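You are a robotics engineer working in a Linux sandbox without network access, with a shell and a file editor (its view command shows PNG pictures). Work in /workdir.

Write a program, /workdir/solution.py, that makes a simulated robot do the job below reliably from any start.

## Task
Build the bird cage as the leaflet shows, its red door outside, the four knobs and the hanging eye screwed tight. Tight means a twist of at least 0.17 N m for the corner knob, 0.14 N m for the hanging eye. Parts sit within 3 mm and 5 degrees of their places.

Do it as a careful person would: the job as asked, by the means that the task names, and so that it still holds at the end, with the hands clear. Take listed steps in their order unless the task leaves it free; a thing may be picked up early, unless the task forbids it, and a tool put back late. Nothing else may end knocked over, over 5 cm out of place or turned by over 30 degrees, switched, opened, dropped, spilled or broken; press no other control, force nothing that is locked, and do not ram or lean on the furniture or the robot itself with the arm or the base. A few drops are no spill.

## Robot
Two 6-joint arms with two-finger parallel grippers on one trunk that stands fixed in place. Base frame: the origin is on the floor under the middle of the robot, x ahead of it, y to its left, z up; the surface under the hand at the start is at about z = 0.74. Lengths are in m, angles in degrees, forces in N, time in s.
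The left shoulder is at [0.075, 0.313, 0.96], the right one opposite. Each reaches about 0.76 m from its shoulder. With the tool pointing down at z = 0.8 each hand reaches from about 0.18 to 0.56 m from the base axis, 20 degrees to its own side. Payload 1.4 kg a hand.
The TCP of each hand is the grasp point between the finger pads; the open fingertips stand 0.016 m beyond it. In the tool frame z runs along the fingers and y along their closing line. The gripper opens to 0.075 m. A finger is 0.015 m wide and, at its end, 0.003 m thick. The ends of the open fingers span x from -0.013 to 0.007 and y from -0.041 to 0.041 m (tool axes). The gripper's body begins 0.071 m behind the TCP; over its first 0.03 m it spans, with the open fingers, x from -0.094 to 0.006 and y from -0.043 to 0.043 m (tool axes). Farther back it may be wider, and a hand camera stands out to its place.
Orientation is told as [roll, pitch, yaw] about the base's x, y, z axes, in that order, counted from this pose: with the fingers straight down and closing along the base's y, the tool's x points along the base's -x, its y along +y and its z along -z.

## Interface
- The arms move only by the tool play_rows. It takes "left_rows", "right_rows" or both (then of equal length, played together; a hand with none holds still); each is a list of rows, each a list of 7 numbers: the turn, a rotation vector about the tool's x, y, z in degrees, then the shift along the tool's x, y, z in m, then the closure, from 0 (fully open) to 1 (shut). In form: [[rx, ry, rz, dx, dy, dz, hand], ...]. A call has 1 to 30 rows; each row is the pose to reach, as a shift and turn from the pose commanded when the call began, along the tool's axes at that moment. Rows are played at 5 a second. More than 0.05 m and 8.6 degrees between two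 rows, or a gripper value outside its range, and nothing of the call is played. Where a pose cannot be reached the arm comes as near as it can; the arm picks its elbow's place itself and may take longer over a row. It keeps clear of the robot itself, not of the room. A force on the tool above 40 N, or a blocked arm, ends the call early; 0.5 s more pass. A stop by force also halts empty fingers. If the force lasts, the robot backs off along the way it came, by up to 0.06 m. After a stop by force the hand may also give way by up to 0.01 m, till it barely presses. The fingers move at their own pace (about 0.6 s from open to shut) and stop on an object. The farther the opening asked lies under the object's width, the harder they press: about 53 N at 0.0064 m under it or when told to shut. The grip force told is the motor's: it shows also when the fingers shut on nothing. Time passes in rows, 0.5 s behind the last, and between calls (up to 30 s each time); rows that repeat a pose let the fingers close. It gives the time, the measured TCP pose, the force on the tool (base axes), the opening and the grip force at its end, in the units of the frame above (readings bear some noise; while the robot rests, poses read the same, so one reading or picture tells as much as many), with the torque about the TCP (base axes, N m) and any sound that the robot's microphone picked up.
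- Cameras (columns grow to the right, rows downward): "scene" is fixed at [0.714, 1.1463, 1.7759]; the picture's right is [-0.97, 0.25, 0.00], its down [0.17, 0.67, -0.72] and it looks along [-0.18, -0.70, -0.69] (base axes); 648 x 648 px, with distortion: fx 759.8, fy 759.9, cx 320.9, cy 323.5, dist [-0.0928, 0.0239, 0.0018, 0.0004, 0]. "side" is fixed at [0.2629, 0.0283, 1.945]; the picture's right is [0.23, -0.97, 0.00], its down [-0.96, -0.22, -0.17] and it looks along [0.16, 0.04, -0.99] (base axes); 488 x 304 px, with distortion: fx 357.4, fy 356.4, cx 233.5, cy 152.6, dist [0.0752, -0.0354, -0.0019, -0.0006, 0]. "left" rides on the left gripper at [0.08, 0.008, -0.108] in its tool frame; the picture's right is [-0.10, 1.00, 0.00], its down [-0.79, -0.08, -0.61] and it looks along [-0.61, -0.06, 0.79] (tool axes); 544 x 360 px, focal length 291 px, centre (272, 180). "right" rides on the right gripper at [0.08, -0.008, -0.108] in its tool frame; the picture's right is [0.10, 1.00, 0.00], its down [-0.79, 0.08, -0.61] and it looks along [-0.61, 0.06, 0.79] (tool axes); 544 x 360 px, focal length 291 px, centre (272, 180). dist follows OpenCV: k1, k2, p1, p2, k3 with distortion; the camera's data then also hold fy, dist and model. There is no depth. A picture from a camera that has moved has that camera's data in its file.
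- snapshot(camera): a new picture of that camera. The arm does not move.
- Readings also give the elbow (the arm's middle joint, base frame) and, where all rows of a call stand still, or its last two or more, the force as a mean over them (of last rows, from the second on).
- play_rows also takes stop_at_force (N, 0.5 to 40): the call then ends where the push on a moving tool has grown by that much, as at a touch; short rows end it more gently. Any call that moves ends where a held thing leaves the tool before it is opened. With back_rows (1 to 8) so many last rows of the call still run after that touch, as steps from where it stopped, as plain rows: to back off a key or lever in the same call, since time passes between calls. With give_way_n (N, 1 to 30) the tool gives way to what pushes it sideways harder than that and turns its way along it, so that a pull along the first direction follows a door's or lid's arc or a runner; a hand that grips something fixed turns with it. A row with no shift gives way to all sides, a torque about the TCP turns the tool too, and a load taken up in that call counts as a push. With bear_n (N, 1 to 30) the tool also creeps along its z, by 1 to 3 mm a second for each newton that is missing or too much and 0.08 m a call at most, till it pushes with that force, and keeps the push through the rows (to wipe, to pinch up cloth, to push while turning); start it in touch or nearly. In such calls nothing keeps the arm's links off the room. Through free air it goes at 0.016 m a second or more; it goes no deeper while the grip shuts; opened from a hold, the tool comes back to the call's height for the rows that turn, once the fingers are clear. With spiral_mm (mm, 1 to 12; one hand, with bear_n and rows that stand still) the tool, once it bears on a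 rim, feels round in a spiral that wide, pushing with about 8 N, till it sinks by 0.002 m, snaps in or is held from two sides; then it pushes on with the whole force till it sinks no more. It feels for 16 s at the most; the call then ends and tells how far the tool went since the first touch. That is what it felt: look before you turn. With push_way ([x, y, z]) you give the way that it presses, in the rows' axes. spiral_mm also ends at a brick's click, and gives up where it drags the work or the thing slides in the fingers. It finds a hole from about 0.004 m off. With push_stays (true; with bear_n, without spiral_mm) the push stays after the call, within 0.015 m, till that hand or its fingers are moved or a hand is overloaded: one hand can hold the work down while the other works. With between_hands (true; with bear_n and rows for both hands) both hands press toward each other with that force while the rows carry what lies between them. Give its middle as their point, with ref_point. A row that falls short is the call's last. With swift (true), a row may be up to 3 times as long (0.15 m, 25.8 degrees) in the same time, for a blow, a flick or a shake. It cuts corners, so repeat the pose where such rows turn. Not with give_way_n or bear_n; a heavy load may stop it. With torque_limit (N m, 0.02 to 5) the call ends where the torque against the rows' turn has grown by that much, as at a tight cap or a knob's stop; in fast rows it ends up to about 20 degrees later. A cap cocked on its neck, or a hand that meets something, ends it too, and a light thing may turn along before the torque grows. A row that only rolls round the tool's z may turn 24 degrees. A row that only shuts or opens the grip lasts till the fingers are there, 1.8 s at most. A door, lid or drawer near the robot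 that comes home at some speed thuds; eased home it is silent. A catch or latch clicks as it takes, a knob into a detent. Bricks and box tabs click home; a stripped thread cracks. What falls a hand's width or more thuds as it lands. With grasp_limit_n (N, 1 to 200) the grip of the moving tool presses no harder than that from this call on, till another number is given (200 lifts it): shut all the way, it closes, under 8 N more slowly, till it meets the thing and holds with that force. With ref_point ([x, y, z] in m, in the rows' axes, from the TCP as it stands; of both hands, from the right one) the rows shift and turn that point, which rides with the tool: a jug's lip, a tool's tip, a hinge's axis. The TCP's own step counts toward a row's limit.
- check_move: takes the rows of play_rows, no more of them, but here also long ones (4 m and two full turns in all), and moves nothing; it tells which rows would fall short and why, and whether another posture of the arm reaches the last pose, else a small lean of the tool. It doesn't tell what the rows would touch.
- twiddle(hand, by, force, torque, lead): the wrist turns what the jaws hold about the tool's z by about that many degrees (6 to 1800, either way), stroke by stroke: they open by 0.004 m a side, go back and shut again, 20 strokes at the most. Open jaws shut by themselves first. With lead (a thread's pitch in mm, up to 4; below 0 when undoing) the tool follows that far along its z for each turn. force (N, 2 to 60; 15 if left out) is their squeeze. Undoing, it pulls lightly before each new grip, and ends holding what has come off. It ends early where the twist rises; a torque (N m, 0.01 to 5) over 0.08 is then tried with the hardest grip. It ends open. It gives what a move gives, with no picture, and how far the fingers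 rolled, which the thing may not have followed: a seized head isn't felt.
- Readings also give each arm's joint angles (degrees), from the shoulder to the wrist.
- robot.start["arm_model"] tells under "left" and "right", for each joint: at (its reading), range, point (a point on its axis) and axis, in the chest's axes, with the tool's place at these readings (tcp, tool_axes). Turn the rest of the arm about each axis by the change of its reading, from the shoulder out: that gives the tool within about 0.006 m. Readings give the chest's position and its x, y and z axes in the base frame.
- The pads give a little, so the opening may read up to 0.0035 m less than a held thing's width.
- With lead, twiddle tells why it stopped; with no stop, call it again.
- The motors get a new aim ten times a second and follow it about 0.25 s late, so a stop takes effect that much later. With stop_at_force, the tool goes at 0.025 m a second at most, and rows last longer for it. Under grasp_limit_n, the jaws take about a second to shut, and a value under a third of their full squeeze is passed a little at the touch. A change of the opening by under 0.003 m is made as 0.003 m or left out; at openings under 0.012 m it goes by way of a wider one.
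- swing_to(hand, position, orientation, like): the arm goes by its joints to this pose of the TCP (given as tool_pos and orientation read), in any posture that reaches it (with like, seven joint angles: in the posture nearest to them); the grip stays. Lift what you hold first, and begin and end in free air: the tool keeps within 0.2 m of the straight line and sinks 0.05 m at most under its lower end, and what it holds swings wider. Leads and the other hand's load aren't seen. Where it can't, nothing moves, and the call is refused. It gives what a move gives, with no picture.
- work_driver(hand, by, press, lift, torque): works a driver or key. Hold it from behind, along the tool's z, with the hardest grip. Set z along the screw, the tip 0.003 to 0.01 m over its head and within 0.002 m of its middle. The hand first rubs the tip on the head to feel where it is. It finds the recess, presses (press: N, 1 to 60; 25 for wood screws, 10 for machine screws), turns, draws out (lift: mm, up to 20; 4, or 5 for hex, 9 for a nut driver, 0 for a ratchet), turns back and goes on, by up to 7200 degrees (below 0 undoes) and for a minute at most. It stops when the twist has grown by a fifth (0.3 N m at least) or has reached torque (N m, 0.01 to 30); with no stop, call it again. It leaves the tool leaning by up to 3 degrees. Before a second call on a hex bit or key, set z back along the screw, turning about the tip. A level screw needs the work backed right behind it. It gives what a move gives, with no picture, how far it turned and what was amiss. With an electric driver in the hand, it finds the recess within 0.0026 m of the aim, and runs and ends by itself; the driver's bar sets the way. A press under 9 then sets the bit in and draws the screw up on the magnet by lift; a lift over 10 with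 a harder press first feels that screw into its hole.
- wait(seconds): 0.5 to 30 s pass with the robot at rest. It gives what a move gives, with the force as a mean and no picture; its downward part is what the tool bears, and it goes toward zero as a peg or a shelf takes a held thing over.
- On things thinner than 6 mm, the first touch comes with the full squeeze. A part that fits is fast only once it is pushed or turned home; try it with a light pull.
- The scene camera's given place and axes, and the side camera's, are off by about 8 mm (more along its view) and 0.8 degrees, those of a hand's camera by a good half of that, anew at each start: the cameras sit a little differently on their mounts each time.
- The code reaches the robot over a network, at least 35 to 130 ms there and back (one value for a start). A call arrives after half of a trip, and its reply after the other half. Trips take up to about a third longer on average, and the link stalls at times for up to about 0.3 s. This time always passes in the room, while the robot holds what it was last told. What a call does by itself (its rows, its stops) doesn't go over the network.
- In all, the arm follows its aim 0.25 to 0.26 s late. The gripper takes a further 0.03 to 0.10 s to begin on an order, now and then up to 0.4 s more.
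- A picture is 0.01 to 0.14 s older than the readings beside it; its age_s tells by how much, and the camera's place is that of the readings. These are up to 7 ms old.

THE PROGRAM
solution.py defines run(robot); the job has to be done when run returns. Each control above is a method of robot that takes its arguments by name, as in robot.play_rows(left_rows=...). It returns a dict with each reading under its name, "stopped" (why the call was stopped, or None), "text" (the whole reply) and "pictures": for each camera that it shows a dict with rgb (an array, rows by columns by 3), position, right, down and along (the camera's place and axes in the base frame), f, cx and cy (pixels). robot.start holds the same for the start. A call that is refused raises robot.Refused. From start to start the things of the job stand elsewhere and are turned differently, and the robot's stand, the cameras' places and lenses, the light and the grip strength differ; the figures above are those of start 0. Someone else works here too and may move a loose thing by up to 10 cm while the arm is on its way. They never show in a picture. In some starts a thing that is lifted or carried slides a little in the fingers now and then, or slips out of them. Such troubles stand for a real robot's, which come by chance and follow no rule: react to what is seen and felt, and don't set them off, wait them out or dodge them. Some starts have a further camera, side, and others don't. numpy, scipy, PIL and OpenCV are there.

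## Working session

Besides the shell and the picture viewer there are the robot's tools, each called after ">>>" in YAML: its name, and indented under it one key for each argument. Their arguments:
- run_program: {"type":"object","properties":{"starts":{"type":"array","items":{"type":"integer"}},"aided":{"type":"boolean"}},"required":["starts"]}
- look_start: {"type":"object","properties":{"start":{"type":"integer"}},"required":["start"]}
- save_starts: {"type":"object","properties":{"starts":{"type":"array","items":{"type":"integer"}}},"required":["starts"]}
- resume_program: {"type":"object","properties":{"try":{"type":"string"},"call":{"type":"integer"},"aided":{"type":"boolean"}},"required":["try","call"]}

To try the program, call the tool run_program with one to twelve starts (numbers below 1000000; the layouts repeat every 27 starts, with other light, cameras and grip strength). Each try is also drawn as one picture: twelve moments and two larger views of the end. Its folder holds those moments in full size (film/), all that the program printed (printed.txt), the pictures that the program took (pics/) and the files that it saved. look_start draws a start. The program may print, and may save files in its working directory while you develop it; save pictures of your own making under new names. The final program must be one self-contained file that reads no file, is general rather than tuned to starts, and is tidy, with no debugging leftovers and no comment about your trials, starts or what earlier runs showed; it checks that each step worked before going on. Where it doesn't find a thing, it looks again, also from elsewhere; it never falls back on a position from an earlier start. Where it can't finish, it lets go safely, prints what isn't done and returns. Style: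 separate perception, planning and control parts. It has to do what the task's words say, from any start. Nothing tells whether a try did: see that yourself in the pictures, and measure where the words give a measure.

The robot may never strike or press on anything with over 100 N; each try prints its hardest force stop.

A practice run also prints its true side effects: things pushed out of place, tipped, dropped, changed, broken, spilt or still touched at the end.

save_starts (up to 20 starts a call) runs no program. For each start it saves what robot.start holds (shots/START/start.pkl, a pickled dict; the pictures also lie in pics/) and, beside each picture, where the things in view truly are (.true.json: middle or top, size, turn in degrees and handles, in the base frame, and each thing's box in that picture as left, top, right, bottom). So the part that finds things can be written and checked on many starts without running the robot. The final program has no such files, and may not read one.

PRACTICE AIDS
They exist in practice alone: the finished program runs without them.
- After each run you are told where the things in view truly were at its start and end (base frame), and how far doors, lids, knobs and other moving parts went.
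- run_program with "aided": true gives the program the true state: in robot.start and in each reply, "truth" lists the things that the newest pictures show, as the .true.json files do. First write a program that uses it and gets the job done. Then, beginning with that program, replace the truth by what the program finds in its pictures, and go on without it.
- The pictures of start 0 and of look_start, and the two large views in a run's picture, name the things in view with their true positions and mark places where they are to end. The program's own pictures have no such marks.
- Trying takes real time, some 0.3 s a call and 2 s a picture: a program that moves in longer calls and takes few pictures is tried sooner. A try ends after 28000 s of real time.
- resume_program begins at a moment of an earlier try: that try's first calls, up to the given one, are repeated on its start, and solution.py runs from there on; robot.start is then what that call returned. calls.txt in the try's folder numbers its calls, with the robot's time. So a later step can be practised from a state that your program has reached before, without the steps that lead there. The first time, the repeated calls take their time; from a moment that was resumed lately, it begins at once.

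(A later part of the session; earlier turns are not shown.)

```bash
cd /workdir/runs; for p in "291 626 637" "285 760 771" "281 634 644" "289 630 642"; do set -- $p; echo "== $1"; awk -F'[][]' -v a=$2 -v b=$3 '$2>=a && $2<=b' 053_start$1/log.txt | cut -c1-170; awk -v a=$2 -v b=$3 '$1+0>=a+4 && $1+0<=b' 053_start$1/calls.txt | cut -c1-130; done
```

```text
== 291
[626]     right 0.41 ERR [-1.   0.1 -0.6] tilt e0.6 t1 yaw e0.2 t0 true [ -0.4  69.3 246. ]
[627]     left 0.65 ERR [-0.8  0.3 -0.1] tilt e0.5 t1 yaw e0.2 t0 true [ -0.4  69.3 246. ]
[627]   seen [-1.6 0.1 147.2 | 0.4 0.3 0.2]
[628] POSTS [-1, 0, -1, -1] -108.0
[628] stage 138 [0.3 -0.6 138.8 | 0.1 -0.0 0.1]
[629] POSTS [-1, 0, -1, 0] -108.0
[629] stage 122 [-0.9 -0.5 121.8 | -0.1 0.1 0.1]
[630] bottom [-0.7 -0.3 -0.6 | 0.1 -0.1 0.1] [-0.3, 0.4, 1.7]
[631]     right 0.36 ERR [-2.6  0.2 -1.2] tilt e0.2 t0 yaw e0.2 t0 true [ 1.8 68.9 99. ]
[632]     left 0.5 ERR [-1.9  0.4 -0.3] tilt e0.2 t0 yaw e0.1 t0 true [ 1.8 68.9 99. ]
[632]   seen [0.1 -0.5 0.0 | 0.1 -0.1 0.1]
[633] POSTS [-1, -1, -1, 1] -108.0
[634] POSTS [-1, 0, -1, 0] -108.0
[635] POSTS [-1, 5, -1, -4] -108.0
630 1559.2 s play_rows
631 1559.3 s snapshot
632 1559.5 s snapshot
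633 1561.8 s play_rows
634 1564.7 s play_rows
635 1565.7 s play_rows
636 1567.5 s play_rows
637 1567.6 s snapshot
== 285
[760]     right 0.45 ERR [-0.2  0.2  0.2] tilt e0.3 t0 yaw e-0.4 t0 true [ -0.   70.2 245. ]
[761]     left 0.59 ERR [-0.3 -0.1 -0.3] tilt e0.3 t0 yaw e-0.4 t0 true [ -0.   70.2 245. ]
[761]   seen [-0.2 -0.3 146.0 | -0.3 -0.1 -0.4]
[762] stage 138 [-0.1 -0.0 139.4 | -0.3 -0.1 -0.5]
[763] POSTS [0, 2, -3, 3] 70.0
[763] stage 122 [-0.3 -0.0 123.1 | -0.3 -0.0 -0.4]
[764] POSTS [0, 1, -3, 2] 70.0
[764] bottom [-0.1 1.1 0.0 | 0.0 -0.1 -0.2] [-0.3, 0.8, 1.7]
[765]     right 0.47 ERR [-0.2  0.3 -0.4] tilt e0.4 t0 yaw e0.1 t0 true [-0.  70.2 99. ]
[766]     left 0.49 ERR [ 0.1  0.4 -0. ] tilt e0.3 t0 yaw e0.0 t0 true [-0.  70.2 99. ]
[766]   seen [0.5 0.7 0.3 | 0.0 -0.3 0.0]
[767] POSTS [0, 3, -3, 0] 70.0
[768] POSTS [0, 0, -3, -5] 70.0
[769] POSTS [0, 5, -3, -5] 70.0
764 1708.5 s play_rows
765 1708.5 s snapshot
766 1708.7 s snapshot
767 1711.0 s play_rows
768 1713.9 s play_rows
769 1715.4 s play_rows
770 1717.2 s play_rows
771 1717.2 s snapshot
== 281
[634]     left 0.61 ERR [-1.3 -0.7 -0.2] tilt e0.3 t0 yaw e0.1 t0 true [  1.2  70.8 246. ]
[634]   seen [-0.1 -0.3 147.1 | -0.3 -0.1 0.1]
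[635] stage 138 [-0.3 0.2 138.8 | -0.1 0.0 0.1]
[636] stage 122 [0.1 0.2 122.4 | -0.1 0.0 0.1]
[637] POSTS [0, 0, 1, 0] -108.0
[637] bottom [0.3 0.0 -0.3 | -0.1 0.0 0.1] [-0.2, 1.0, 2.1]
[638]     right 0.33 ERR [-1.1 -0.1  0. ] tilt e0.2 t0 yaw e0.1 t0 true [ 1.5 69.9 98. ]
[639]     left 0.5 ERR [-0.8  0.2  0.5] tilt e0.0 t0 yaw e0.1 t0 true [ 1.5 69.9 98. ]
[639]   seen [0.7 0.1 -0.2 | 0.0 0.0 0.1]
[641] POSTS [0, 0, 1, -5] -108.0
[642] POSTS [0, 3, 1, -5] -108.0
638 1571.8 s snapshot
639 1572.0 s snapshot
640 1574.2 s play_rows
641 1577.2 s play_rows
642 1578.8 s play_rows
643 1580.6 s play_rows
644 1580.7 s snapshot
== 289
[630]     right 0.37 ERR [-1.  -0.7 -1.1] tilt e0.4 t0 yaw e0.0 t0 true [  1.2  70.2 247. ]
[631]     left 0.63 ERR [-0.8 -0.6 -0.8] tilt e0.4 t0 yaw e0.0 t0 true [  1.2  70.2 247. ]
[631]   seen [0.2 0.2 147.5 | 0.4 0.1 0.0]
[632] POSTS [-1, -1, -1, 0] -109.0
[632] stage 138 [0.0 -1.5 138.2 | 0.2 -0.0 0.1]
[633] POSTS [-1, -2, -1, 0] -109.0
[633] stage 122 [-0.3 -1.3 122.4 | 0.2 0.0 0.1]
[634] POSTS [-1, -3, -1, 2] -109.0
[634] bottom [-0.0 -0.5 0.7 | 0.5 -0.2 0.0] [1.6, -1.2, 0.7]
[635]     right 0.35 ERR [-1.9 -0.7 -1.1] tilt e0.1 t0 yaw e-0.1 t0 true [  1.5  69.3 100. ]
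[636]     left 0.52 ERR [-1.2 -0.3 -0.2] tilt e0.3 t0 yaw e-0.1 t0 true [  1.5  69.3 100. ]
[636]   seen [0.7 -1.1 1.1 | -0.1 -0.2 -0.1]
[637] POSTS [-1, -5, -1, 6] -109.0
[638] POSTS [-1, -5, -1, 0] -109.0
[639] POSTS [-1, -3, -1, -2] -109.0
[640] POSTS [-1, -3, -1, -1] -109.0
[642]   judge [array([1.17, 0.44])]
[642]   left [0.8 0.4 -0.0 | -0.2 -0.0 0.1] ERR [-0.5  0.4  0.7] tilt e0.2 t0 yaw e0.1 t0 true [ 1.2 70.2 98. ]
[642] CHECKPOINT long 1488s 1626r 201c 331M 230m
[642] route doorway 7.9 l[0,0,104]p64>air r[0,0,144]p45>seat
634 1479.3 s play_rows
635 1479.4 s snapshot
636 1479.6 s snapshot
637 1481.9 s play_rows
638 1484.7 s play_rows
639 1485.9 s play_rows
640 1487.7 s play_rows
641 1487.8 s snapshot
642 1488.1 s snapshot
```

```bash
cd /workdir; grep -n "def let_go" -A32 src/j_job.py; grep -n "def withdraw" -A25 src/j_job.py;  grep -n "def jostle" -A14 src/j_job.py; grep -n "POSTS" -B14 -A6 dev/harness.py
```

```text
308:    def let_go(self, hand, opening):
309-        self.rig.open(hand, opening)
310-        self.engaged.discard(hand)
311-        self.tools[hand].strain(0.2 * DEG)
312-        self.rig.glide(hand, backed(self.tools[hand].pose(), STANDOFF), 0.02)
313-
314-    def carry(self, thing, site):
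315-        """Takes a held thing over a site by a free path, and checks that the way down is free as it then sits in the fingers."""
316-        tool, top = thing.parent, shifted(site.pose, site.lift * EZ + site.aside)
317-        self.go(tool.hand, tool.arm.inverse(top @ inv(thing.local)))
318-        self.check_hold(thing)
319-        q = tool.arm.inverse(line(shifted(site.pose, site.lift * EZ), site.pose, 5) @ inv(thing.local))
320-        if not self.planner.space([thing]).clearance(tool.arm, q, tool.opening).min() > -0.003:
321-            raise Trouble(f"the {thing.name} has turned in the fingers")
322-
323-    def set_down(self, thing, site):
324-        """Lowers a held thing onto the table or the rack and leaves it there."""
325-        hand, rough = thing.parent.hand, 1 if site.kind == "table" else 15
326-        self.rig.glide(hand, shifted(site.pose, -0.0015 * EZ) @ inv(thing.local))
327-        thing.attach(self.world.room)
328-        if site.rest is None:
329-            thing.loosen(spread((1.5, 1.5, 3), 3), thing.grasp.centre)
330-            self.world.expect(thing, self.world.room, site.pose, spread((50, 50, 0.1 * rough), (0.07 * rough, 0.07 * rough, 30)))
331-        else:
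332-            thing.reset(self.world.room, site.rest, spread((3, 3, 0.1), (0.1, 0.1, 8)))
333-        self.let_go(hand, thing.grasp.opening)
334-        self.confirm(hand, thing)
335-
336-    def bring(self, thing, goals, liking=0.0, **terms):
337-        """Brings a thing to one of the goal sites, or over it if it is a seat, changing the hold as needed; gives that site."""
338-        for hold, site in self.planner.route(thing, goals, liking, **terms):
339-            if not isinstance(thing.parent, Tool):
340-                self.pick(thing, hold, self.planner.site(thing, thing.pose()).lift)
185:    def withdraw(self, hand):
186-        """Takes a hand out of a tight place: up with what it holds, else by the freest way."""
187-        tool, thing = self.tools[hand], self.world.held(hand)
188-        if thing and not thing.grasp.fills(tool.opening) and self.rig.shut(hand, thing.grasp.force) > 0.002:
189-            self.regrip(thing)
190-        if thing and thing.grasp.fills(tool.opening):
191-            return self.rig.glide(hand, shifted(tool.pose(), self.planner.site(thing, thing.pose(), 0.0).lift * EZ))
192-        if thing:
193-            self.world.lose(thing)
194-        self.engaged.discard(hand)
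195-        self.rig.open(hand, max(tool.opening, self.rig.asked[hand]))
196-        space, T = self.planner.space(arm=other(hand)), tool.pose()
197-        if space.clearance(tool.arm, tool.joints(), tool.opening)[0] < MARGIN:
198-            ends = [T] + [shifted(backed(T, back), up * EZ) for back, up in ((0.04, 0), (0.03, 0.03), (0, 0.04))]
199-            gaps = [np.nan_to_num(space.clearance(tool.arm, tool.arm.inverse(line(T, end, 8)), tool.opening), nan=-1.0) for end in ends]
200-            self.rig.glide(hand, ends[np.argmax([row.mean() + 3 * row.min() for row in gaps])])
201-
202-    def recover(self):
203-        """Takes both hands out of where they are, the empty ones first and home."""
204-        for hand in sorted(HANDS, key=lambda hand: bool(self.world.held(hand))):
205-            with contextlib.suppress(*FAULTS):
206-                self.withdraw(hand)
207-                if hand not in self.engaged:
208-                    self.go_home(hand)
209-        if self.things["base"].known:
210-            self.jostle(4)
18:    def jostle(self, size=0.4):
19-        """Allows for the cage's having been pushed by about so many millimetres."""
20-        self.things["base"].loosen(spread((size, size, 0), (0, 0, 0.6 * size)))
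21-
22-    def look(self, camera, only=None):
23-        """Takes a picture and fits to it what is known; where little fits even with the arm at rest, arm and cage are put in doubt."""
24-        for at_rest in (False, True):
25-            picture, saved = self.rig.snapshot(camera), self.world.belief.save()
26-            if camera in HANDS and self.tools[camera].doubt() > 1.0 * DEG:
27-                self.finder.align(picture)
28-            picture.supports = self.world.observe(picture, only)
29-            standing = [thing for thing in picture.supports if thing.line()[-1].parent is self.world.room]
30-            if camera not in HANDS or len(standing) < 3 or np.median([picture.supports[thing] for thing in standing]) > 0.25:
31-                break
32-            log("   poor", at_rest, len(standing), round(np.mean([picture.supports[thing] for thing in standing]), 2))
110-    if not t: return
111-    t=t['things'] if isinstance(t,dict) else t
112-    w=next((f.frame.f_locals['self'] for f in inspect.stack(0) if isinstance(f.frame.f_locals.get('self'),Worker)),None)
113-    held=[x.name.split()[0] for x in w.world.known() if isinstance(x.parent,Tool)] if w else []
114-    if any(f.function=='place_base' for f in inspect.stack(0)): return
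115-    for o in t:
116-        k=NAMES.get(o['name']); c=np.array(o['centre'])
117-        if not k or k in held: continue
118-        old=SEEN.setdefault(k,[]); d=min((np.linalg.norm(c-p) for p in old),default=0)
119-        if d>.0025 and w and w.planner.surveyed:
120-            e=min((np.linalg.norm(c-x.middle()) for x in w.world.all(k) if x.known),default=9)
121-            if e>.012 or k=='base': log('MOVED',k,c*1000,o['yaw'],o['tilt'],'from estimate',round(e*1000))
122-        if d>.0025 or not old: old.append(c)
123-
124:POSTS={}
125-def posts(r):
126-    t=r.get('truth')
127-    if not t: return
128-    t=t['things'] if isinstance(t,dict) else t
129-    for o in t:
130-        if NAMES.get(o['name'])=='base': TRUE['base']=o
131:    b=TRUE.get('base'); old=dict(POSTS)
132-    if not b or not any(NAMES.get(o['name'])=='base' for o in t): return
133-    for o in t:
134-        if NAMES.get(o['name'])=='post':
135-            yb=b['yaw']*DEG; yb+=round(wrap(CAGE_YAW-yb)/math.pi)*math.pi
136-            rel=rot_z(-yb)@(np.array(o['centre'])-b['centre'])
137:            if np.abs(np.abs(rel)-(.1,.07,.003)).max()<.004: POSTS[(int(rel[0]>0),int(rel[1]>0))]=round(wrap(o['yaw']*DEG-yb,math.pi/2)/DEG)
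138:    if POSTS!=old: log('POSTS',[POSTS.get(k) for k in((0,0),(0,1),(1,0),(1,1))],b['yaw'])
```

```bash
cd /workdir/runs; for d in 053_*; do echo "== $d"; grep -E "route (long|doorway).*seat" $d/log.txt | cut -c1-110; awk '/route long/{f=1} /route door /{f=0} f&&/bottom|  left \[/' $d/log.txt | cut -c1-150; done; echo; for d in 047_*; do echo $d $(grep POSTS $d/log.txt | tail -1); done;  for d in 049_* 050_* 051_* 052_*; do echo $d; grep -E "POSTS|route|EXP" $d/log.txt | cut -c1-80 | tail -12; done
```

```text
== 053_start280
[580] route long 2.9 l[0,0,104]p60>seat
[636] route doorway 7.4 l[0,0,104]p44>air r[0,0,144]p45>seat
[628] bottom [-0.1 0.6 0.3 | 0.5 0.1 -0.1] [0.3, 0.0, 2.6]
[636]   left [0.5 1.2 -0.1 | -0.2 -0.0 -0.0] ERR [0.1 2.1 0.6] tilt e0.2 t0 yaw e-0.0 t0 true [ 0.3 69.3 98. ]
[678] bottom [-0.3 -0.4 -0.0 | 0.1 0.2 -0.2] [0.8, -1.0, 1.8]
[688]   left [-0.1 -0.9 0.0 | 0.1 -0.3 -0.1] ERR [0.  0.6 0.7] tilt e0.3 t0 yaw e-0.1 t0 true [ -0.5 -75.3  98. ]
== 053_start281
[612] route long 2.9 l[0,0,104]p60>seat
[645] route doorway 8.8 l[0,0,104]p95>air r[0,0,144]p60>seat
[637] bottom [0.3 0.0 -0.3 | -0.1 0.0 0.1] [-0.2, 1.0, 2.1]
[645]   left [-0.2 1.0 -0.5 | -0.1 0.0 -0.2] ERR [-1.  -0.6  0.2] tilt e0.1 t0 yaw e-0.2 t0 true [ 0.9 71.8 98. ]
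[686] bottom [-0.6 0.1 -0.6 | 0.3 0.2 0.0] [1.1, -0.6, 2.3]
[694]   left [-0.3 -0.8 -0.1 | 0.2 -0.1 0.1] ERR [0.3 1.9 0.5] tilt e0.2 t0 yaw e0.1 t0 true [ -0.7 -76.5  98. ]
== 053_start282
[575] route long 2.4 l[0,0,104]p60>seat
[610] route doorway 7.6 l[0,0,104]p93>air r[0,0,144]p60>seat
[600] bottom [0.5 -0.4 -0.9 | 0.0 0.1 0.1] [-0.7, 0.9, 2.4]
[610]   left [0.4 1.2 0.1 | -0.2 0.1 -0.2] ERR [-0.4  1.   0.8] tilt e0.2 t0 yaw e-0.2 t0 true [ 0.9 70.6 98. ]
[648] bottom [-0.9 0.4 -0.0 | 0.2 0.3 0.0] [0.5, -1.0, 3.2]
[656]   left [0.5 -1.1 0.0 | -0.4 0.1 0.2] ERR [1.4 0.1 0.7] tilt e0.4 t0 yaw e0.2 t0 true [ -0.8 -74.3  98. ]
== 053_start284
[570] route long 2.5 l[0,0,104]p60>seat
[603] route doorway 7.7 l[0,0,104]p55>air r[0,0,144]p60>seat
[595] bottom [0.7 -0.0 -0.4 | 0.1 -0.1 0.0] [-0.1, -0.5, 1.9]
[603]   left [0.4 1.7 0.2 | -0.4 0.0 -0.4] ERR [-0.1  0.8  0.9] tilt e0.4 t0 yaw e-0.4 t0 true [ 0.6 71.5 98. ]
[640] bottom [-0.8 -0.1 -0.9 | 0.0 -0.1 -0.1] [0.1, -0.7, 1.7]
[648]   left [0.2 -0.8 -0.1 | 0.1 -0.1 0.0] ERR [0.3 1.6 0.6] tilt e0.1 t0 yaw e0.0 t0 true [ -0.2 -76.2  98. ]
== 053_start285
[737] route long 2.8 l[0,0,104]p60>seat
[772] route doorway 8.5 l[0,0,104]p108>air r[0,0,144]p60>seat
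[764] bottom [-0.1 1.1 0.0 | 0.0 -0.1 -0.2] [-0.3, 0.8, 1.7]
[772]   left [-0.4 1.8 0.2 | -0.2 0.1 -0.3] ERR [ 0.5 -0.1  0.9] tilt e0.2 t0 yaw e-0.3 t0 true [-0.7 72.1 98. ]
[811] bottom [-0.6 0.2 -0.6 | 0.3 0.2 0.3] [0.9, 0.1, 2.7]
[819]   left [0.1 -0.1 -0.0 | -0.0 0.0 0.3] ERR [1.  0.6 0.7] tilt e0.0 t0 yaw e0.3 t0 true [ -0.8 -74.3  98. ]
== 053_start286
[560] route long 3.0 l[0,0,104]p60>seat
[600] route doorway 8.0 l[0,0,104]p95>air r[0,0,144]p30>seat
[659] route doorway 0.1 r[0,0,144]p40>seat
[590] bottom [0.5 2.5 3.8 | 0.9 -0.1 -0.1] [-1.6, 1.5, 1.7]
[600]   left [0.8 0.9 -0.3 | -0.4 -0.1 -0.4] ERR [0.1 0.5 0.4] tilt e0.4 t0 yaw e-0.4 t0 true [ 0.6 70.9 98. ]
[674] bottom [0.1 0.2 -0.0 | 0.2 0.2 -0.0] [0.4, 0.4, 2.5]
[682]   left [-0.4 -0.8 -0.1 | 0.0 0.0 -0.1] ERR [-0.3  0.5  0.6] tilt e0.1 t0 yaw e-0.1 t0 true [ -0.1 -75.   98. ]
== 053_start288
[564] route long 2.6 l[0,0,104]p60>seat
[596] route doorway 7.8 l[0,0,104]p109>air r[0,0,144]p60>seat
[588] bottom [0.1 -0.4 -0.8 | -0.0 0.0 -0.0] [0.1, 0.1, 2.5]
[596]   left [-0.0 0.8 0.0 | -0.2 0.1 -0.5] ERR [0.2 0.3 0.7] tilt e0.2 t0 yaw e-0.5 t0 true [-0.1 70.8 98. ]
[636] bottom [-1.3 1.2 0.2 | 0.1 0.2 -0.2] [-2.0, -1.8, 2.9]
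[646]   left [-0.2 0.1 -0.2 | 0.1 0.1 0.1] ERR [1.1 0.3 0.5] tilt e0.1 t0 yaw e0.1 t0 true [ -1.2 -74.   98. ]
== 053_start289
[610] route long 2.7 l[0,0,104]p60>seat
[642] route doorway 7.9 l[0,0,104]p64>air r[0,0,144]p45>seat
[634] bottom [-0.0 -0.5 0.7 | 0.5 -0.2 0.0] [1.6, -1.2, 0.7]
[642]   left [0.8 0.4 -0.0 | -0.2 -0.0 0.1] ERR [-0.5  0.4  0.7] tilt e0.2 t0 yaw e0.1 t0 true [ 1.2 70.2 98. ]
[685] bottom [-0.0 0.8 0.0 | 0.2 0.2 0.2] [-0.1, 0.6, 1.9]
[693]   left [-0.7 -0.3 -0.1 | 0.1 -0.5 -0.2] ERR [-1.4 -0.1  0.6] tilt e0.5 t0 yaw e-0.2 t0 true [  0.1 -74.   98. ]
== 053_start290
[581] route long 2.5 l[0,0,104]p60>seat
[611] route doorway 7.9 l[0,0,104]p81>air r[0,0,144]p45>seat
[603] bottom [-0.1 0.4 -0.7 | 0.1 0.0 0.2] [0.6, -1.0, 2.6]
[611]   left [0.5 0.9 -0.0 | -0.2 0.1 -0.2] ERR [-1.2  0.3  0.7] tilt e0.2 t0 yaw e-0.2 t0 true [ 1.9 70.9 98. ]
[656] bottom [-0.7 -0.7 0.1 | 0.1 0.1 0.1] [0.2, -0.6, 1.2]
[664]   left [-0.1 -0.6 -0.2 | 0.3 -0.0 -0.0] ERR [0.1 0.9 0.5] tilt e0.3 t0 yaw e-0.0 t0 true [ -0.1 -75.6  98. ]
== 053_start291
[606] route long 2.6 l[0,0,104]p60>seat
[638] route doorway 7.7 l[0,0,104]p81>air r[0,0,144]p60>seat
[630] bottom [-0.7 -0.3 -0.6 | 0.1 -0.1 0.1] [-0.3, 0.4, 1.7]
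[638]   left [-0.5 0.1 -0.5 | -0.5 -0.0 -0.2] ERR [-1.4 -0.9  0.2] tilt e0.5 t0 yaw e-0.2 t0 true [ 0.9 71.8 98. ]
[675] bottom [-2.0 0.4 0.3 | 0.4 0.4 -0.1] [0.1, -1.3, 2.4]
[683]   left [-1.0 -0.4 -0.1 | -0.0 -0.2 -0.2] ERR [-2.  -0.6  0.6] tilt e0.2 t0 yaw e-0.2 t0 true [  0.7 -73.4  98. ]
== 053_start292
[563] route long 3.0 l[0,0,104]p60>seat
[596] route doorway 8.8 l[0,0,104]p68>air r[0,0,144]p60>seat
[588] bottom [0.1 0.3 -0.2 | 0.1 -0.0 -0.0] [1.2, -0.4, 2.1]
[596]   left [0.6 1.0 -0.1 | -0.4 -0.0 -0.1] ERR [0.6 0.7 0.6] tilt e0.4 t0 yaw e-0.1 t1 true [-0.1 70.8 98. ]
[633] bottom [-0.1 -1.2 -0.4 | 0.0 0.1 -0.2] [1.1, -1.1, 3.2]
[643]   left [-0.4 -0.5 -0.1 | 0.1 -0.6 -0.7] ERR [-0.7  1.5  0.5] tilt e0.6 t0 yaw e-0.7 t0 true [ -0.6 -75.9  98. ]
== 053_start293
[567] route long 2.8 l[0,0,104]p60>seat
[605] route doorway 7.9 l[0,0,104]p45>air r[0,0,144]p45>seat
[597] bottom [-0.6 0.8 0.1 | 0.3 -0.2 0.1] [-1.8, 1.5, 3.1]
[605]   left [0.5 0.8 0.2 | -0.1 -0.0 -0.3] ERR [-0.5  0.4  0.9] tilt e0.1 t0 yaw e-0.3 t0 true [ 0.9 70.6 98. ]
[643] bottom [-0.6 0.2 -0.2 | 0.1 0.1 -0.0] [1.0, -0.2, 2.7]
[651]   left [-0.1 -0.5 -0.4 | 0.1 0.0 -0.0] ERR [0.4 0.4 0.3] tilt e0.1 t0 yaw e-0.0 t0 true [ -0.5 -74.7  98. ]

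047_start270 [1487] POSTS [0, -3, -2, 2] 70.0
047_start271 [1325] POSTS [0, 0, 2, 2] 70.0
047_start272 [1452] POSTS [0, 4, -1, 0] -111.0
047_start273 [1229] POSTS [0, 2, 0, -1] 69.0
047_start274 [1117] POSTS [0, 1, 4, -1] -110.0
047_start275 [1183] POSTS [0, -1, 0, -1] 74.0
047_start276 [1212] POSTS [0, 1, 0, 0] 70.0
047_start277 [1373] POSTS [0, -2, 0, 4] -113.0
047_start278 [1530] POSTS [1, 1, 2, 4] -111.0
047_start279 [1350] POSTS [0, 1, 0, 3] -112.0
047_start283 [1456] POSTS [-2, 0, 1, 0] -110.0
047_start287 [1067] POSTS [1, -1, -1, 2] -110.0
049_start278
[601] POSTS [0, 3, 0, -1] -108.0
[604] POSTS [0, 0, 0, 0] -108.0
[609] route doorway 0.2 r[0,0,144]p45>seat
[617] POSTS [1, 0, 3, 0] -108.0
[618] POSTS [1, 0, 0, 0] -108.0
[619] POSTS [1, 0, 5, 0] -108.0
[622] POSTS [0, 0, 6, 0] -108.0
[627] route long 2.1 r[54,0,144]p45>seat
[633] POSTS [0, 1, 5, 1] -108.0
[634] POSTS [0, 2, 5, 0] -108.0
[635] POSTS [0, 1, 5, 0] -108.0
[638] POSTS [0, 0, 5, 0] -108.0
050_start278
[691] POSTS [0, 0, 0, 3] -101.0
[698] POSTS [0, 0, -2, 3] -101.0
[699] POSTS [1, 0, -4, 3] -101.0
[700] POSTS [2, 0, -5, 3] -101.0
[701] POSTS [0, 0, 0, 3] -101.0
[718] POSTS [-2, 0, 0, 3] -101.0
[719] POSTS [-4, 0, 0, 3] -101.0
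[720] POSTS [1, 1, 1, 4] -102.0
[721] POSTS [0, 1, 1, 4] -102.0
[726] POSTS [5, 1, -5, 4] -102.0
[727] POSTS [5, 1, 0, 4] -102.0
[729] POSTS [0, 1, -2, 4] -102.0
051_start283
[1278] POSTS [-3, 0, 1, 0] -111.0
052_start283
[1278] POSTS [-3, 0, 1, 0] -111.0
```

```bash
cd /workdir; ls -t dev/x*.py | head -5; cat $(ls -t dev/x*.py | head -2); sed -n 1,75p dev/harness.py; ls runs/053_start291/ck | tr '\n' ' '
```

```text
dev/xstir.py
dev/xpost.py
dev/xdoor.py
dev/xsurvey.py
dev/xfull.py
def run(robot):
    w=restore(robot,'047_start283',1277); th=w.things['eye']; base=w.things['base']; hand=th.parent.hand; tool=w.tools[hand]
    way=WAYS['eye']; mouth=way.mouth; rng=np.random.default_rng(1)
    yaw=yaw_of(inv(base.pose())@th.pose()); seat=SEATS['eye'][0]@pose(R=rot_z(yaw))
    trim=0.8*w.rig.sag(hand); probe=np.zeros(3)
    def goal(z,d=np.zeros(3),a=0): return base.pose()@pose(z*EZ+probe+d)@seat@pose(R=rot_z(a))@inv(th.local)
    def off(): return gap(inv(base.pose())@th.pose(),seat)
    def s(): return str(np.round(off()[:3]*1e3,1))
    poses=[goal(z) for z in np.linspace(way.thread,mouth+way.headroom,5)]
    above=mouth+.006
    w.watch(th,base,poses); w.regard(other(hand),th)
    def tilted(z,d,tv): return turned(goal(z,d),rot(base.pose()[:3,:3]@tv),apply(base.pose(),seat[:3,3]+z*EZ))
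    for k in range(14):
        w.rig.swoop(hand,goal(mouth+HEADROOM),goal(above),goal(above),trim); trim+=w.rig.miss(hand,goal(above),.005)/(1.3 if k<2 else 3)
        tool.strain(.3*DEG); w.jostle(); th.loosen(spread((0.5, 0.1, 0.5), 1), th.grasp.centre)
        if k==0: w.locate(th,base,poses)
        if k%3==0:
            for c in HANDS: w.regard(c,th)
        Z=np.zeros(3)
        if k<8:
            tv=rot_z(k*math.pi/2)@EX*(4 if k<4 else 8)*DEG
            w.rig.swoop(hand,tilted(mouth+HEADROOM,Z,tv),tilted(mouth+.005,Z,tv),tilted(mouth-.006,Z,tv),trim); a=mm(off())
            P=[tilted(mouth-.006,rot_z(5*math.pi*x)@EX*2.5*MM*min(1,3*x,3*(1-x)),tv) for x in np.arange(1,19)/18]
            w.rig.move(hand,tool.arm.inverse(np.array(P)),trim); print(k,np.round(tv/DEG),a,'->',mm(off()),w.rig.reply[hand+'_contact_force'])
        else:
            w.rig.swoop(hand,goal(mouth+HEADROOM),goal(mouth+.005),goal(mouth-.006),trim); a=mm(off()); t=np.arange(1,29)/28
            if k<10: P=[tilted(mouth-.006,Z,rot_z(4*math.pi*x)@EX*(5 if k==8 else 9)*DEG*min(1,4*x,4*(1-x))) for x in t]
            elif k<12: P=[goal(mouth-.006-.008*min(1,3*x),rot_z(5*math.pi*x)@EX*3*MM*min(1,3*x,3*(1-x))) for x in t]
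            else: P=[goal(mouth-.006,a=(-1)**k*40*DEG*math.sin(math.pi*x)) for x in t]
            try: w.rig.move(hand,tool.arm.inverse(np.array(P)),trim)
            except Trouble as e: print(e)
            print(k,a,'->',mm(off()),w.rig.reply[hand+'_contact_force'])
    w.rig.glide(hand,goal(mouth+HEADROOM))
def run(robot):
    w=restore(robot,'047_start278',573); th=w.things['doorway']; base=w.things['base']; hand=th.parent.hand; tool=w.tools[hand]
    seat=SEATS['doorway'][0]; grasp=th.grasp
    class Done(Exception): pass
    def P(): return [harness.POSTS.get(k) for k in((0,0),(1,0))]
    def hook(hand,opening):
        trim=0.8*w.rig.sag(hand); c=pose(0.075*EZ); local=inv(tool.pose())@th.pose()
        def mv(dx=0,dy=0,dz=0,ry=0,rz=0):
            w.rig.glide(hand,base.pose()@seat@c@pose(np.array([dx,dy,dz])*MM,rot_y(ry*DEG)@rot_z(rz*DEG))@inv(c)@inv(local),0.004,trim)
            return P()
        for name,acts in (('+3',[3]),('-3+3',[-3,3]),('+5',[5]),('+3-3',[3,-3]),('-5',[-5])):
            for dy in (-1.2,-1.8,1.2):
                w.rig.open(hand,opening); mv(dz=15); w.jostle(2); tool.strain(.3*DEG)
                for cam in HANDS: w.look(cam)
                mv(); w.rig.shut(hand,53); mv(dz=20,dy=dy); a=mv(dy=dy,dz=-2); b0=harness.TRUE['base']['centre']
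                r=[mv(dy=dy,dz=3,ry=x) for x in acts]; w.rig.open(hand,opening)
                print(name,dy,'down',a,'rock',r,'open',P(),'cage',np.round((np.array(harness.TRUE['base']['centre'])-b0)*1e3))
        w.look('scene'); raise Done
    w.let_go=hook
    try: w.insert(th,base,seat,WAYS['doorway']._replace(rock=0))
    except Done: pass
"""dev harness: logs calls and pictures, checkpoints the worker's state"""
import resource,inspect,pickle,time,os,io,cv2,numpy as np,traceback
import cage
from cage import *
np.set_printoptions(precision=2,suppress=True,linewidth=220)
class Pk(pickle.Pickler):
    def persistent_id(s,o):
        if isinstance(o,Kind): return [k for k,v in KINDS.items() if v is o][0]
        if isinstance(o,Bot): return 'robot'
class Un(pickle.Unpickler):
    def persistent_load(s,k): return s.robot if k=='robot' else KINDS[k]
def dump(o,f):
    with open(f,'wb') as h: Pk(h).dump(o)
def undump(f,robot=None):
    u=Un(open(f,'rb')); u.robot=robot; return u.load()
def overlay(w,pic,k=1,only=None,cam=None):
    th=w.known(); im=(255*(pic.rgb/255.)**.8).astype('uint8'); im[pic.sight<50]=im[pic.sight<50]*(.85,.85,1)
    im=cv2.resize(im,None,fx=k,fy=k,interpolation=cv2.INTER_CUBIC)
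    idx=[i for i,t in enumerate(th) if only is None or t.name in only]
    if idx:
      M=Marks(pic,[(t.kind.shape,inv(pic.place)@w.apparent(pic,t).pose()) for t in th],idx)
      if len(M.pixel):
        M.search(3,2); ok=(M.fits/(1+M.offsets**2)**2).max(1)
        for p,n,o in zip(M.pixel,M.normal,ok):
          q=(p+.5)*k-.5; t=n[::-1]*(1,-1)*k*.6
          cv2.line(im,tuple(((q-t)*16).astype(int)),tuple(((q+t)*16).astype(int)),(0,255,255) if o>.2 else (255,0,255),1,cv2.LINE_AA,4)
    return im
class Bot:
    def __init__(s,robot,n=0): s.r=robot; s.start=robot.start; s.Refused=robot.Refused; s.n=n; s.f=open('trace.txt','w'); s.clock=0; s.t0=time.time(); s.truth=robot.start.get('truth')
    def __getattr__(s,name):
        def call(**k):
            s.n+=1
            try: r=getattr(s.r,name)(**k)
            except s.Refused as e: log('REFUSED',name,str(e)[:300]); raise
            s.last=r; s.clock=r.get('clock',s.clock); s.truth=r.get('truth') or s.truth
            moved(s,r); posts(r)
            if r.get('stopped'): log('STOPPED',r['stopped'][:200])
            for key in r:
                if 'reach' in key or 'sound' in key or 'heard' in key: log('NOTE',key,str(r[key])[:200])
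            s.f.write(f"#{s.n} {name} { {a:(len(b) if 'rows' in a else b) for a,b in k.items()} }\n{r.get('text','') if name!='snapshot' else ''}\n"); s.f.flush()
            return r
        return call
RAW=False; BOT=None; LOG=None
def log(*a):
    print(f'[{BOT.n}]',*a,file=LOG,flush=True)
def mm(g): return '['+' '.join(f'{v:.1f}' for v in g[:3]*1e3)+' | '+' '.join(f'{v:.1f}' for v in g[3:]/DEG)+']'
def begin(robot,n=0,states=False):
    global BOT,LOG
    BOT=Bot(robot,n); LOG=open('log.txt','w'); os.makedirs('ov',exist_ok=True); os.makedirs('ck',exist_ok=True); cage.log=log; cage.mm=mm; cage.checkpoint=checkpoint; cage.lag=lag; cage.show=show; cage.tru=tru
    old=World.observe
    def observe(self,picture,only=None):
        if states:
            dump((self,dict(rgb=picture.rgb,f=picture.f,centre=picture.centre,name=picture.name,sight=picture.sight.astype('f2')),only),f'ov/{BOT.n:04d}.pkl')
        r=old(self,picture,only)
        cv2.imwrite(f'ov/{BOT.n:04d}_{picture.name}.jpg',overlay(self,picture)[...,::-1],[1,92])
        if RAW: cv2.imwrite(f'ov/{BOT.n:04d}_{picture.name}.png',picture.rgb[...,::-1])
        print(f'    see {BOT.n} {picture.name}',' '.join(f"{t.name.replace(' ','')}:{v:.2f}" for t,v in r.items()),file=LOG,flush=True)
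        return r
    World.observe=observe
    def init(self,*a):
        Exception.__init__(self,*a); import inspect
        w=next((f.frame.f_locals['self'] for f in inspect.stack(0) if isinstance(f.frame.f_locals.get('self'),Worker)),None)
        if w: dump(w,f'ck/T{BOT.n}.pkl')
    Trouble.__init__=init
    return BOT
def checkpoint(w,tag=''):
def restore(robot,run,n,**k):
    b=begin(robot,n,**k); return upgrade(undump(f'/workdir/runs/{run}/ck/{n}.pkl',b))
def upgrade(w):
    if not hasattr(w.world,'guises'): w.world.guises={h:Frame(w.world.belief,w.world.room,np.eye(4),ON_TABLE) for h in HANDS}
    for t in w.things.values(): [vars(t).setdefault(*a) for a in (('misses',0),('stands',False),('source',t.pose()))]
    vars(w).setdefault('done',[]); vars(w).setdefault('engaged',{h for h in HANDS if w.world.held(h)})
    vars(w.planner).setdefault('tried',collections.defaultdict(list))
    if not hasattr(w.planner,'reserved'): w.planner.reserved=[]
1007.pkl 1017.pkl 1090.pkl 1101.pkl 112.pkl 1170.pkl 1198.pkl 129.pkl 1320.pkl 147.pkl 172.pkl 225.pkl 246.pkl 261.pkl 284.pkl 296.pkl 322.pkl 336.pkl 354.pkl 366.pkl 383.pkl 395.pkl 415.pkl 428.pkl 448.pkl 461.pkl 481.pkl 492.pkl 511.pkl 525.pkl 544.pkl 57.pkl 570.pkl 589.pkl 606.pkl 617.pkl 638.pkl 662.pkl 683.pkl 733.pkl 752.pkl 767.pkl 791.pkl 803.pkl 913.pkl 924.pkl T1281.pkl T129.pkl T172.pkl T176.pkl T177.pkl T190.pkl T57.pkl T61.pkl T64.pkl T683.pkl T687.pkl T688.pkl T698.pkl T72.pkl T90.pkl T94.pkl 
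```

```bash
cd /workdir; cat runs/050_start278/printed.txt | cut -c1-150; sed -n 36,184p src/j_job.py; sed -n 211,307p src/j_job.py; sed -n 336,397p src/j_job.py
```

```text
+3 -1.2 down [0, 0] rock [[0, 0]] open [0, 0] cage [-1.  0.  0.]
+3 -1.8 down [0, 0] rock [[0, 0]] open [0, 0] cage [0. 0. 0.]
+3 1.2 down [-1, 0] rock [[1, 1]] open [1, 1] cage [-1.  0.  0.]
-3+3 -1.2 down [-5, 4] rock [[1, 1], [0, 0]] open [0, 0] cage [-1.  0.  0.]
-3+3 -1.8 down [-1, 3] rock [[0, 0], [0, 0]] open [0, 0] cage [-1.  0.  0.]
-3+3 1.2 down [0, -2] rock [[0, -3], [0, 0]] open [0, 0] cage [-1. -1.  0.]
+5 -1.2 down [1, 0] rock [[0, 0]] open [0, 0] cage [-3. -1.  0.]
+5 -1.8 down [-1, 0] rock [[-1, -1]] open [-1, -1] cage [-3. -1.  0.]
+5 1.2 down [1, -2] rock [[0, 0]] open [0, 0] cage [-2. -1.  0.]
+3-3 -1.2 down [-3, 0] rock [[0, 0], [0, 0]] open [0, 0] cage [-2.  0.  0.]
+3-3 -1.8 down [0, 1] rock [[0, 0], [0, 0]] open [0, 0] cage [-2. -1.  0.]
+3-3 1.2 down [2, -5] rock [[0, 0], [0, 0]] open [0, 0] cage [0. 0. 0.]
-5 -1.2 down [0, 0] rock [[0, 0]] open [0, 0] cage [0. 1. 0.]
-5 -1.8 down [-4, 0] rock [[1, 1]] open [0, 1] cage [-1.  0.  0.]
-5 1.2 down [5, 0] rock [[0, -2]] open [0, -2] cage [0. 0. 0.]
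                self.world.belief.restore(saved)
                self.rig.rest()
        if max(picture.supports.values(), default=0) > PLAIN:
            for thing in standing:
                thing.misses = thing.misses + 1 if picture.supports[thing] < SUPPORTED / 2.5 else 0
        return picture

    def go(self, hand, goal):
        """Moves an arm to joint angles by a free path, sending the other arm home if it is in the way."""
        if np.isnan(goal).any():
            raise Trouble(f"the {hand} arm cannot reach")
        idle = other(hand)
        self.make_room(hand, self.tools[hand].arm.forward(goal[None]))
        corners = self.planner.path(hand, goal)
        if corners is None and idle not in self.engaged and not self.at_home(idle):
            away = self.planner.path(idle, home(self.tools[idle].arm))
            if away is not None:
                self.rig.travel(idle, away)
        corners = self.planner.path(hand, goal) if corners is None else corners
        if corners is None:
            raise Trouble(f"the {hand} arm finds no free path")
        self.rig.travel(hand, corners)

    def at_home(self, hand):
        return travel(self.tools[hand].joints(), home(self.tools[hand].arm)) < 0.02

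    def go_home(self, hand):
        if not self.at_home(hand):
            self.go(hand, home(self.tools[hand].arm))

    def make_room(self, hand, poses):
        """Sends the other arm home if it is free and near where this one has to go."""
        tool, idle = self.tools[hand], self.tools[other(hand)]
        centres, radii = idle.arm.body(idle.joints(), idle.opening)
        q, near = tool.arm.inverse(np.array(poses)), Space([], centres[0], radii)
        if idle.hand not in self.engaged and near.clearance(tool.arm, q, tool.opening, self.planner.load(hand), own=False).min() < 0.05:
            self.go_home(idle.hand)

    def try_view(self, hand, q):
        """Moves an arm to joint angles if it has a free way there, and tells whether it had."""
        corners = self.planner.path(hand, q)
        with contextlib.suppress(Barred):
            if corners is not None:
                self.rig.travel(hand, corners)
                return True
        return False

    def peer(self, hand, points, wanted):
        """Takes the picture by a hand that shows most of what is wanted of some points, if there is one that shows enough."""
        space, options = self.planner.space(arm=other(hand)), []
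        for target in self.world.rng.choice(points, 8, p=wanted / wanted.sum()):
            steep = [view for view in zip(*self.planner.views(hand, target, (0.2, 0.38), space, 500)) if view[1][2, 2] < -0.55]
            options += [(wanted @ self.world.plainness(self.world.imagine(hand, *view), points), view[0]) for view in steep[:24:3]]
        options.sort(key=lambda option: -option[0])
        return self.look(hand) if any(gain > 2.5 and self.try_view(hand, q) for gain, q in options[:4]) else None

    def calibrate(self, hand):
        """Has a hand look at the large parts until it is known how its arm is off."""
        large = [thing for thing in self.world.known() if thing.kind.pinches and thing.kind.radius > 0.06]
        points = np.vstack([np.zeros((0, 3))] + [apply(thing.pose(), thing.kind.points[::50]) for thing in large])
        points = points[(points[:, 1] * self.tools[hand].arm.side > -0.2) & (points[:, 2] < TABLE_Z + 0.06)]
        for _ in range(3):
            if len(points) and self.tools[hand].doubt() > 0.8 * DEG:
                self.peer(hand, points, np.ones(len(points)))

    def tour(self, near=np.zeros(3), within=9.0):
        """Has the free hands take pictures of the table, or of a part of it, until they have shown its spots about twice."""
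        spots = itertools.product(np.arange(-0.33, 0.2, 0.045), np.arange(-0.58, 0.6, 0.045), [0.018])
        points, pictures = apply(self.things["table"].pose(), list(spots)), []
        wanted = 1e-6 + (np.linalg.norm(points[:, :2] - near[:2], axis=1) < within) * np.where(points[:, 0] < 0.7, 1.0, 0.3)
        for hand in [hand for hand in HANDS if not self.world.held(hand)]:
            self.calibrate(hand)
            own, before = points[:, 1] * self.tools[hand].arm.side > -0.15, len(pictures)
            while len(pictures) < before + 7 and (picture := self.peer(hand, points[own], wanted[own])):
                pictures.append(picture)
                wanted *= 1 - 0.75 * self.world.plainness(picture, points)
            self.go_home(hand)
        return pictures

    def survey(self, start):
        """Finds the furniture and the parts, and learns on them how the arms and the cameras are off."""
        for hand in HANDS:
            self.world.sight_fingers(hand, start["pictures"][hand])
            self.rig.anchor(hand)
        for hand in HANDS:
            self.go_home(hand)
        pictures = [self.rig.snapshot(name) for name in self.fixed]
        rack, table = self.things["rack"], self.things["table"]
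        if self.finder.find([rack], pictures, 2.0, looks=FULL_RACK):
            raise Trouble("the rack is not to be seen")
        for name, local in SLOTS.items():
            self.things[name].reset(rack, local, spread((0.5, 0.5, 0.1), (0.3, 0.3, 0.5 if "perch" not in name else 5)))
            self.things[name].known = True
        table.reset(rack, TABLE_FROM_RACK, spread((1.5, 1.5, 0.1), (0.02, 0.02, 0.1)))
        table.known = True
        for picture in pictures:
            self.world.observe(picture)
        big = [self.things[name] for name in ("leaflet", "base", "roof", "tray")]
        for _ in range(2):
            lost = [thing for thing in big if not thing.known]
            self.finder.find([thing for thing in lost if thing.kind.pinches], pictures, 3.0)
            self.finder.find([thing for thing in lost if not thing.kind.pinches], pictures, 3.0,
                             near=apply(table.pose(), (0.2, 0, 0)), askew=25 * DEG)
            for picture in pictures[:len(self.fixed)]:
                self.world.observe(picture, lost)
            self.planner.surveyed = all(thing.known for thing in big)
            pictures += self.tour() if len(pictures) == len(self.fixed) else []
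        for kinds in (("cup", "door"), ("knob",), ("eye",)):
            self.finder.find([thing for kind in kinds for thing in self.world.all(kind)], pictures, 2.0)
        for thing in self.things.values():
            if not thing.known:
                self.seek(thing)
        self.planner.surveyed = True

    def confirm(self, hand, thing):
        """Looks at a thing, which someone may have moved, and gives it up as lost if it is nowhere near."""
        if thing.parent is not self.world.room:
            self.look(hand)
            return
        thing.loosen(spread((2.5, 2.5, 0), (0, 0, 1.5)), thing.kind.middle)
        picture, near, family, looks = self.look(hand), thing.middle(), self.world.family(thing), self.world.assembly(thing)
        shelved = apply(thing.pose(), thing.kind.points)[:, 2].min() > TABLE_Z + 0.04
        if picture.supports.get(thing, 1) < PLAIN:
            self.world.retry(picture, family, lambda: thing.loosen(spread((8, 8, 1), (2, 2, 12)), thing.kind.middle))
        if picture.supports.get(thing, 1) < PLAIN and not shelved:
            self.world.retry(picture, family, lambda: self.finder.find([thing], [picture], 2.0, near=near, within=0.11, looks=looks))
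        if picture.supports.get(thing, 1) < (0.8 if shelved else 1.3) * SUPPORTED:
            self.world.lose(thing)
            raise Trouble(f"the {thing.name} is not where it was")

    def seek(self, thing):
        """Searches for a thing that has been moved or has fallen, round its last place and then all over the table."""
        near, looks = thing.middle(), self.world.assembly(thing)
        self.world.lose(thing)
        for within, by_hand in [(0.15, False)] * (thing.name == "base") + [(0.15, True), (9.0, True), (9.0, True)]:
            pictures = (self.tour(near, within) if by_hand else []) + [self.look(name) for name in self.fixed]
            if not self.finder.find([thing], pictures, 2 + 15 * thing.kind.radius, near=near, within=within, looks=looks):
                break
        else:
            raise Trouble(f"the {thing.name} is not to be seen")
        log("found", thing.name, thing.middle() * 1000, near * 1000, round(tilt_of(thing.pose()) / DEG))

    def regrip(self, thing):
        """Notes that a thing has turned in the fingers: into another pinch at the same place that fits their opening, or anyhow."""
        tool, old, T = thing.parent, thing.grasp, inv(thing.local)
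        anyhow = pinch(old.centre / MM, T[:3, 1], tool.opening / MM, force=old.force, flat=None)
        grasps = [Grasp(T, hold, tool.opening + 0.02, 0.0) for hold in [*thing.kind.pinches, anyhow] if np.allclose(hold[0], old.centre)]
        self.world.grip(thing, Hold(tool.hand, next(grasp for grasp in grasps if grasp.fills(tool.opening))))

            self.track_cage(self.look("scene", self.world.family(self.things["base"])))

    def track_cage(self, picture):
        for axis in (EX, EY):
            self.world.slide(picture, self.things["base"], axis, -0.035, 0.035)

    def catch_up(self, needed):
        """Seeks the things that pictures have failed to show or that are lost and needed, and frees the hands of any other."""
        for thing in self.things.values():
            if thing.known and thing.misses > 1 and thing.parent is self.world.room and thing.kind.pinches:
                with contextlib.suppress(*FAULTS):
                    self.seek(thing)
        for thing in (self.things["base"], needed):
            if not thing.known:
                self.seek(thing)
        for hand in HANDS:
            if self.world.held(hand) not in (None, needed):
                self.put_aside(self.world.held(hand))

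    def persist(self, step, thing, *args, tries=10):
        """Carries out a step with a thing, starting it afresh after each trouble, and from a new place if the thing's way is no good."""
        troubles = collections.Counter()
        for tries_left in reversed(range(tries)):
            try:
                self.catch_up(thing)
                step(thing, *args)
                checkpoint(self, thing.name)
                return
            except FAULTS as trouble:
                log("TROUBLE", trouble, "" if isinstance(trouble, Trouble) else __import__("traceback").format_exc())
                self.recover()
                if not tries_left:
                    raise
                troubles[str(trouble)] += 1
                stale = troubles[str(trouble)] % 2 == 0 and thing.kind.radius < 0.045 and isinstance(thing.parent, Tool)
                if (isinstance(trouble, NoWay) or stale) and step != self.put_aside and thing.name != "base":
                    with contextlib.suppress(*FAULTS):
                        self.dislodge(thing)

    def approach(self, thing, hand, place, opening):
        """Takes the open fingers by sight to a tool pose, which is a function of what is seen of a thing."""
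        tool, trim, planned = self.tools[hand], np.zeros(6), place()
        self.make_room(hand, [planned, shifted(planned, 0.1 * EZ)])
        self.rig.open(hand, opening)
        self.go(hand, tool.arm.inverse(backed(planned, STANDOFF)))
        for back in (0.024, 0):
            self.confirm(hand, thing)
            q = tool.arm.inverse(line(tool.pose(), place(), 4)[1:])
            if astray(place(), planned, 0.016, 20 * DEG) or not self.planner.space([thing]).clearance(tool.arm, q, opening).min() > -0.002:
                raise Trouble(f"the {thing.name} is not as it was thought to be")
            self.rig.glide(hand, backed(place(), back), trim=trim)
            trim += 0.7 * self.rig.miss(hand, backed(place(), back))
        if np.linalg.norm(gap(tool.pose(), place())[:3]) > 0.007:
            raise Trouble(f"the {hand} hand does not get to the {thing.name}")
        self.engaged.add(hand)
        return trim

    def pick(self, thing, hold, lift=0.0):
        """Goes to a thing, shuts a hand on it and lifts it."""
        hand, grasp = hold
        trim = self.approach(thing, hand, lambda: thing.pose() @ grasp.tool, grasp.opening)
        at = mm(gap(inv(grasp.tool) @ inv(thing.pose()) @ self.tools[hand].pose(), np.eye(4)))  # dev
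        opening = self.rig.shut(hand, grasp.force)
        log("at", at, round((opening - grasp.width) * 1000, 1))
        if grasp.flat is None and opening > grasp.width / 2:
            opening = grasp.width = self.rig.shut(hand, grasp.force)
        if not grasp.fills(opening):
            self.rig.open(hand, grasp.opening)
            if not isinstance(thing.parent, Tool):
                self.world.lose(thing)
            raise Trouble(f"the {hand} hand missed the {thing.name}")
        self.world.grip(thing, hold)
        if lift:
            self.rig.glide(hand, shifted(self.tools[hand].pose(), lift * EZ), trim=trim)

    def regard(self, camera, thing):
        """Looks at a held thing, and seeks it more widely if it does not show where it is thought to be."""
        picture, tip = self.look(camera), 0.7 if thing.grasp.flat else 3
        for size in (3, 9):
            if picture.supports.get(thing, 1) < 0.8 * PLAIN:
                self.world.retry(picture, [thing], lambda: (thing.parent.strain(0.7 * DEG), thing.loosen(
                    spread((size, 0.5, size), (tip, 1.5 * size, tip)), thing.grasp.centre)), 1.27 * PLAIN)
        log("   ", camera, round(picture.supports.get(thing, -1), 2), tru(self, thing))
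        return picture

    def check_hold(self, thing):
        """Looks how a thing now sits in the fingers."""
        hand = thing.parent.hand
        if not thing.grasp.fills(self.tools[hand].opening):
            raise Trouble(f"the {thing.name} slipped out")
        before = thing.local  # dev
        thing.loosen(spread((0.7, 0.1, 0.7), (0.3, 1.5, 0.3) if thing.grasp.flat else 1.5), thing.grasp.centre)
        picture = self.regard(hand, thing)
        if thing.kind is KINDS["post"]:
            self.world.slide(picture, thing, EZ, -0.035, 0.003)
        log("hold", mm(gap(thing.local, before)))

    def bring(self, thing, goals, liking=0.0, **terms):
        """Brings a thing to one of the goal sites, or over it if it is a seat, changing the hold as needed; gives that site."""
        for hold, site in self.planner.route(thing, goals, liking, **terms):
            if not isinstance(thing.parent, Tool):
                self.pick(thing, hold, self.planner.site(thing, thing.pose()).lift)
                self.check_hold(thing)
            elif thing.parent.hand != hold.hand:
                giver, opening = thing.parent.hand, thing.grasp.opening
                self.pick(thing, hold)
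                self.let_go(giver, opening)
                self.go_home(giver)
            if astray(inv(thing.local), hold.grasp.tool, 0.012, 15 * DEG):
                raise Trouble(f"the {thing.name} does not sit in the fingers as planned")
            self.carry(thing, site)
            if site.kind in ("table", "rack"):
                self.set_down(thing, site)
        return site

    def spare_sites(self, thing, rests):
        """Free sites near a thing where the cage leaves it in reach."""
        sites = self.planner.resting_sites(thing, rests if thing.parent is not self.things["rack"] else [])
        sites.sort(key=lambda site: np.linalg.norm(site.pose[:2, 3] - thing.middle()[:2]) + 0.8 * abs(site.pose[0, 3] - 0.38))
        return list(itertools.islice((site for site in sites[:120] if self.planner.in_reach(thing, site.pose)), 30)) * 4

    def put_aside(self, thing):
        """Sets a thing down nearby: on its foot if it has one, else as it lies, and a small one at the worst as it is held."""
        kind, planner, held = thing.kind, self.planner, isinstance(thing.parent, Tool)
        lying = [rest @ twin for rest in kind.rests for twin in kind.twins] if held else [kind.resting(thing.pose()[:3, :3])]
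        for rests, rough, most in ((kind.stands, None, 18), (lying, planner.rough_grasps, math.inf), (kind.stands, None, math.inf)):
            with contextlib.suppress(NoWay):
                if sites := self.spare_sites(thing, rests):
                    goals = sites if rough else [planner.leaning(thing, site) for site in sites]
                    return self.bring(thing, goals, np.array([2 * tilt_of(site.pose) for site in sites]), makeshifts=rough, most=most)
        if held and kind.radius < 0.06 and (sites := self.spare_sites(thing, lying) * 8):
            leans, heights = self.world.rng.uniform(0, (60 * DEG, 0.015), (len(sites), 2)).T
            return self.bring(thing, [planner.tipped(thing, *terms) for terms in zip(sites, leans, heights)], 2 * leans + 200 * heights)
        raise NoWay(f"there is no way to set the {thing.name} aside")

    def rake(self, thing):
        """Slides a small thing that no hand can take, with the shut fingers, to where it may be taken."""
        (hand, grasp), shift, end = self.planner.shove(thing)
        start = thing.pose()  # dev
        self.approach(thing, hand, lambda: thing.pose() @ grasp.tool, 0.0)
        way = [shifted(thing.pose() @ grasp.tool, step) for step in (0 * EZ, shift, 0.9 * shift + 0.03 * EZ)]
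        self.rig.move(hand, np.vstack([self.rig.line(hand, a, b, 0.006) for a, b in zip(way, way[1:])]))
        thing.local = end
        self.let_go(hand, FULL_OPENING / 2)
        self.confirm(hand, thing)
        log("raked", mm(gap(end, start)), mm(gap(thing.pose(), start)))

    def scoop(self, thing):
        """Lifts a flat thing by a raised edge."""
        self.bring(thing, [Site(shifted(thing.pose(), 0.06 * EZ - 0.03 * EX), 0.0, "air")], makeshifts=self.planner.scoops)

    def dislodge(self, thing):
        """Gets a thing that has no way to its place to lie elsewhere, or at least into a hand."""
        steps = [self.put_aside]
        if thing.parent is self.world.room and thing.kind.radius < 0.06:
            steps = [self.scoop] * (thing.name == "door") + [self.put_aside, self.rake]
        for step in steps:
            with contextlib.suppress(NoWay):
                return self.persist(step, thing, tries=1)
```

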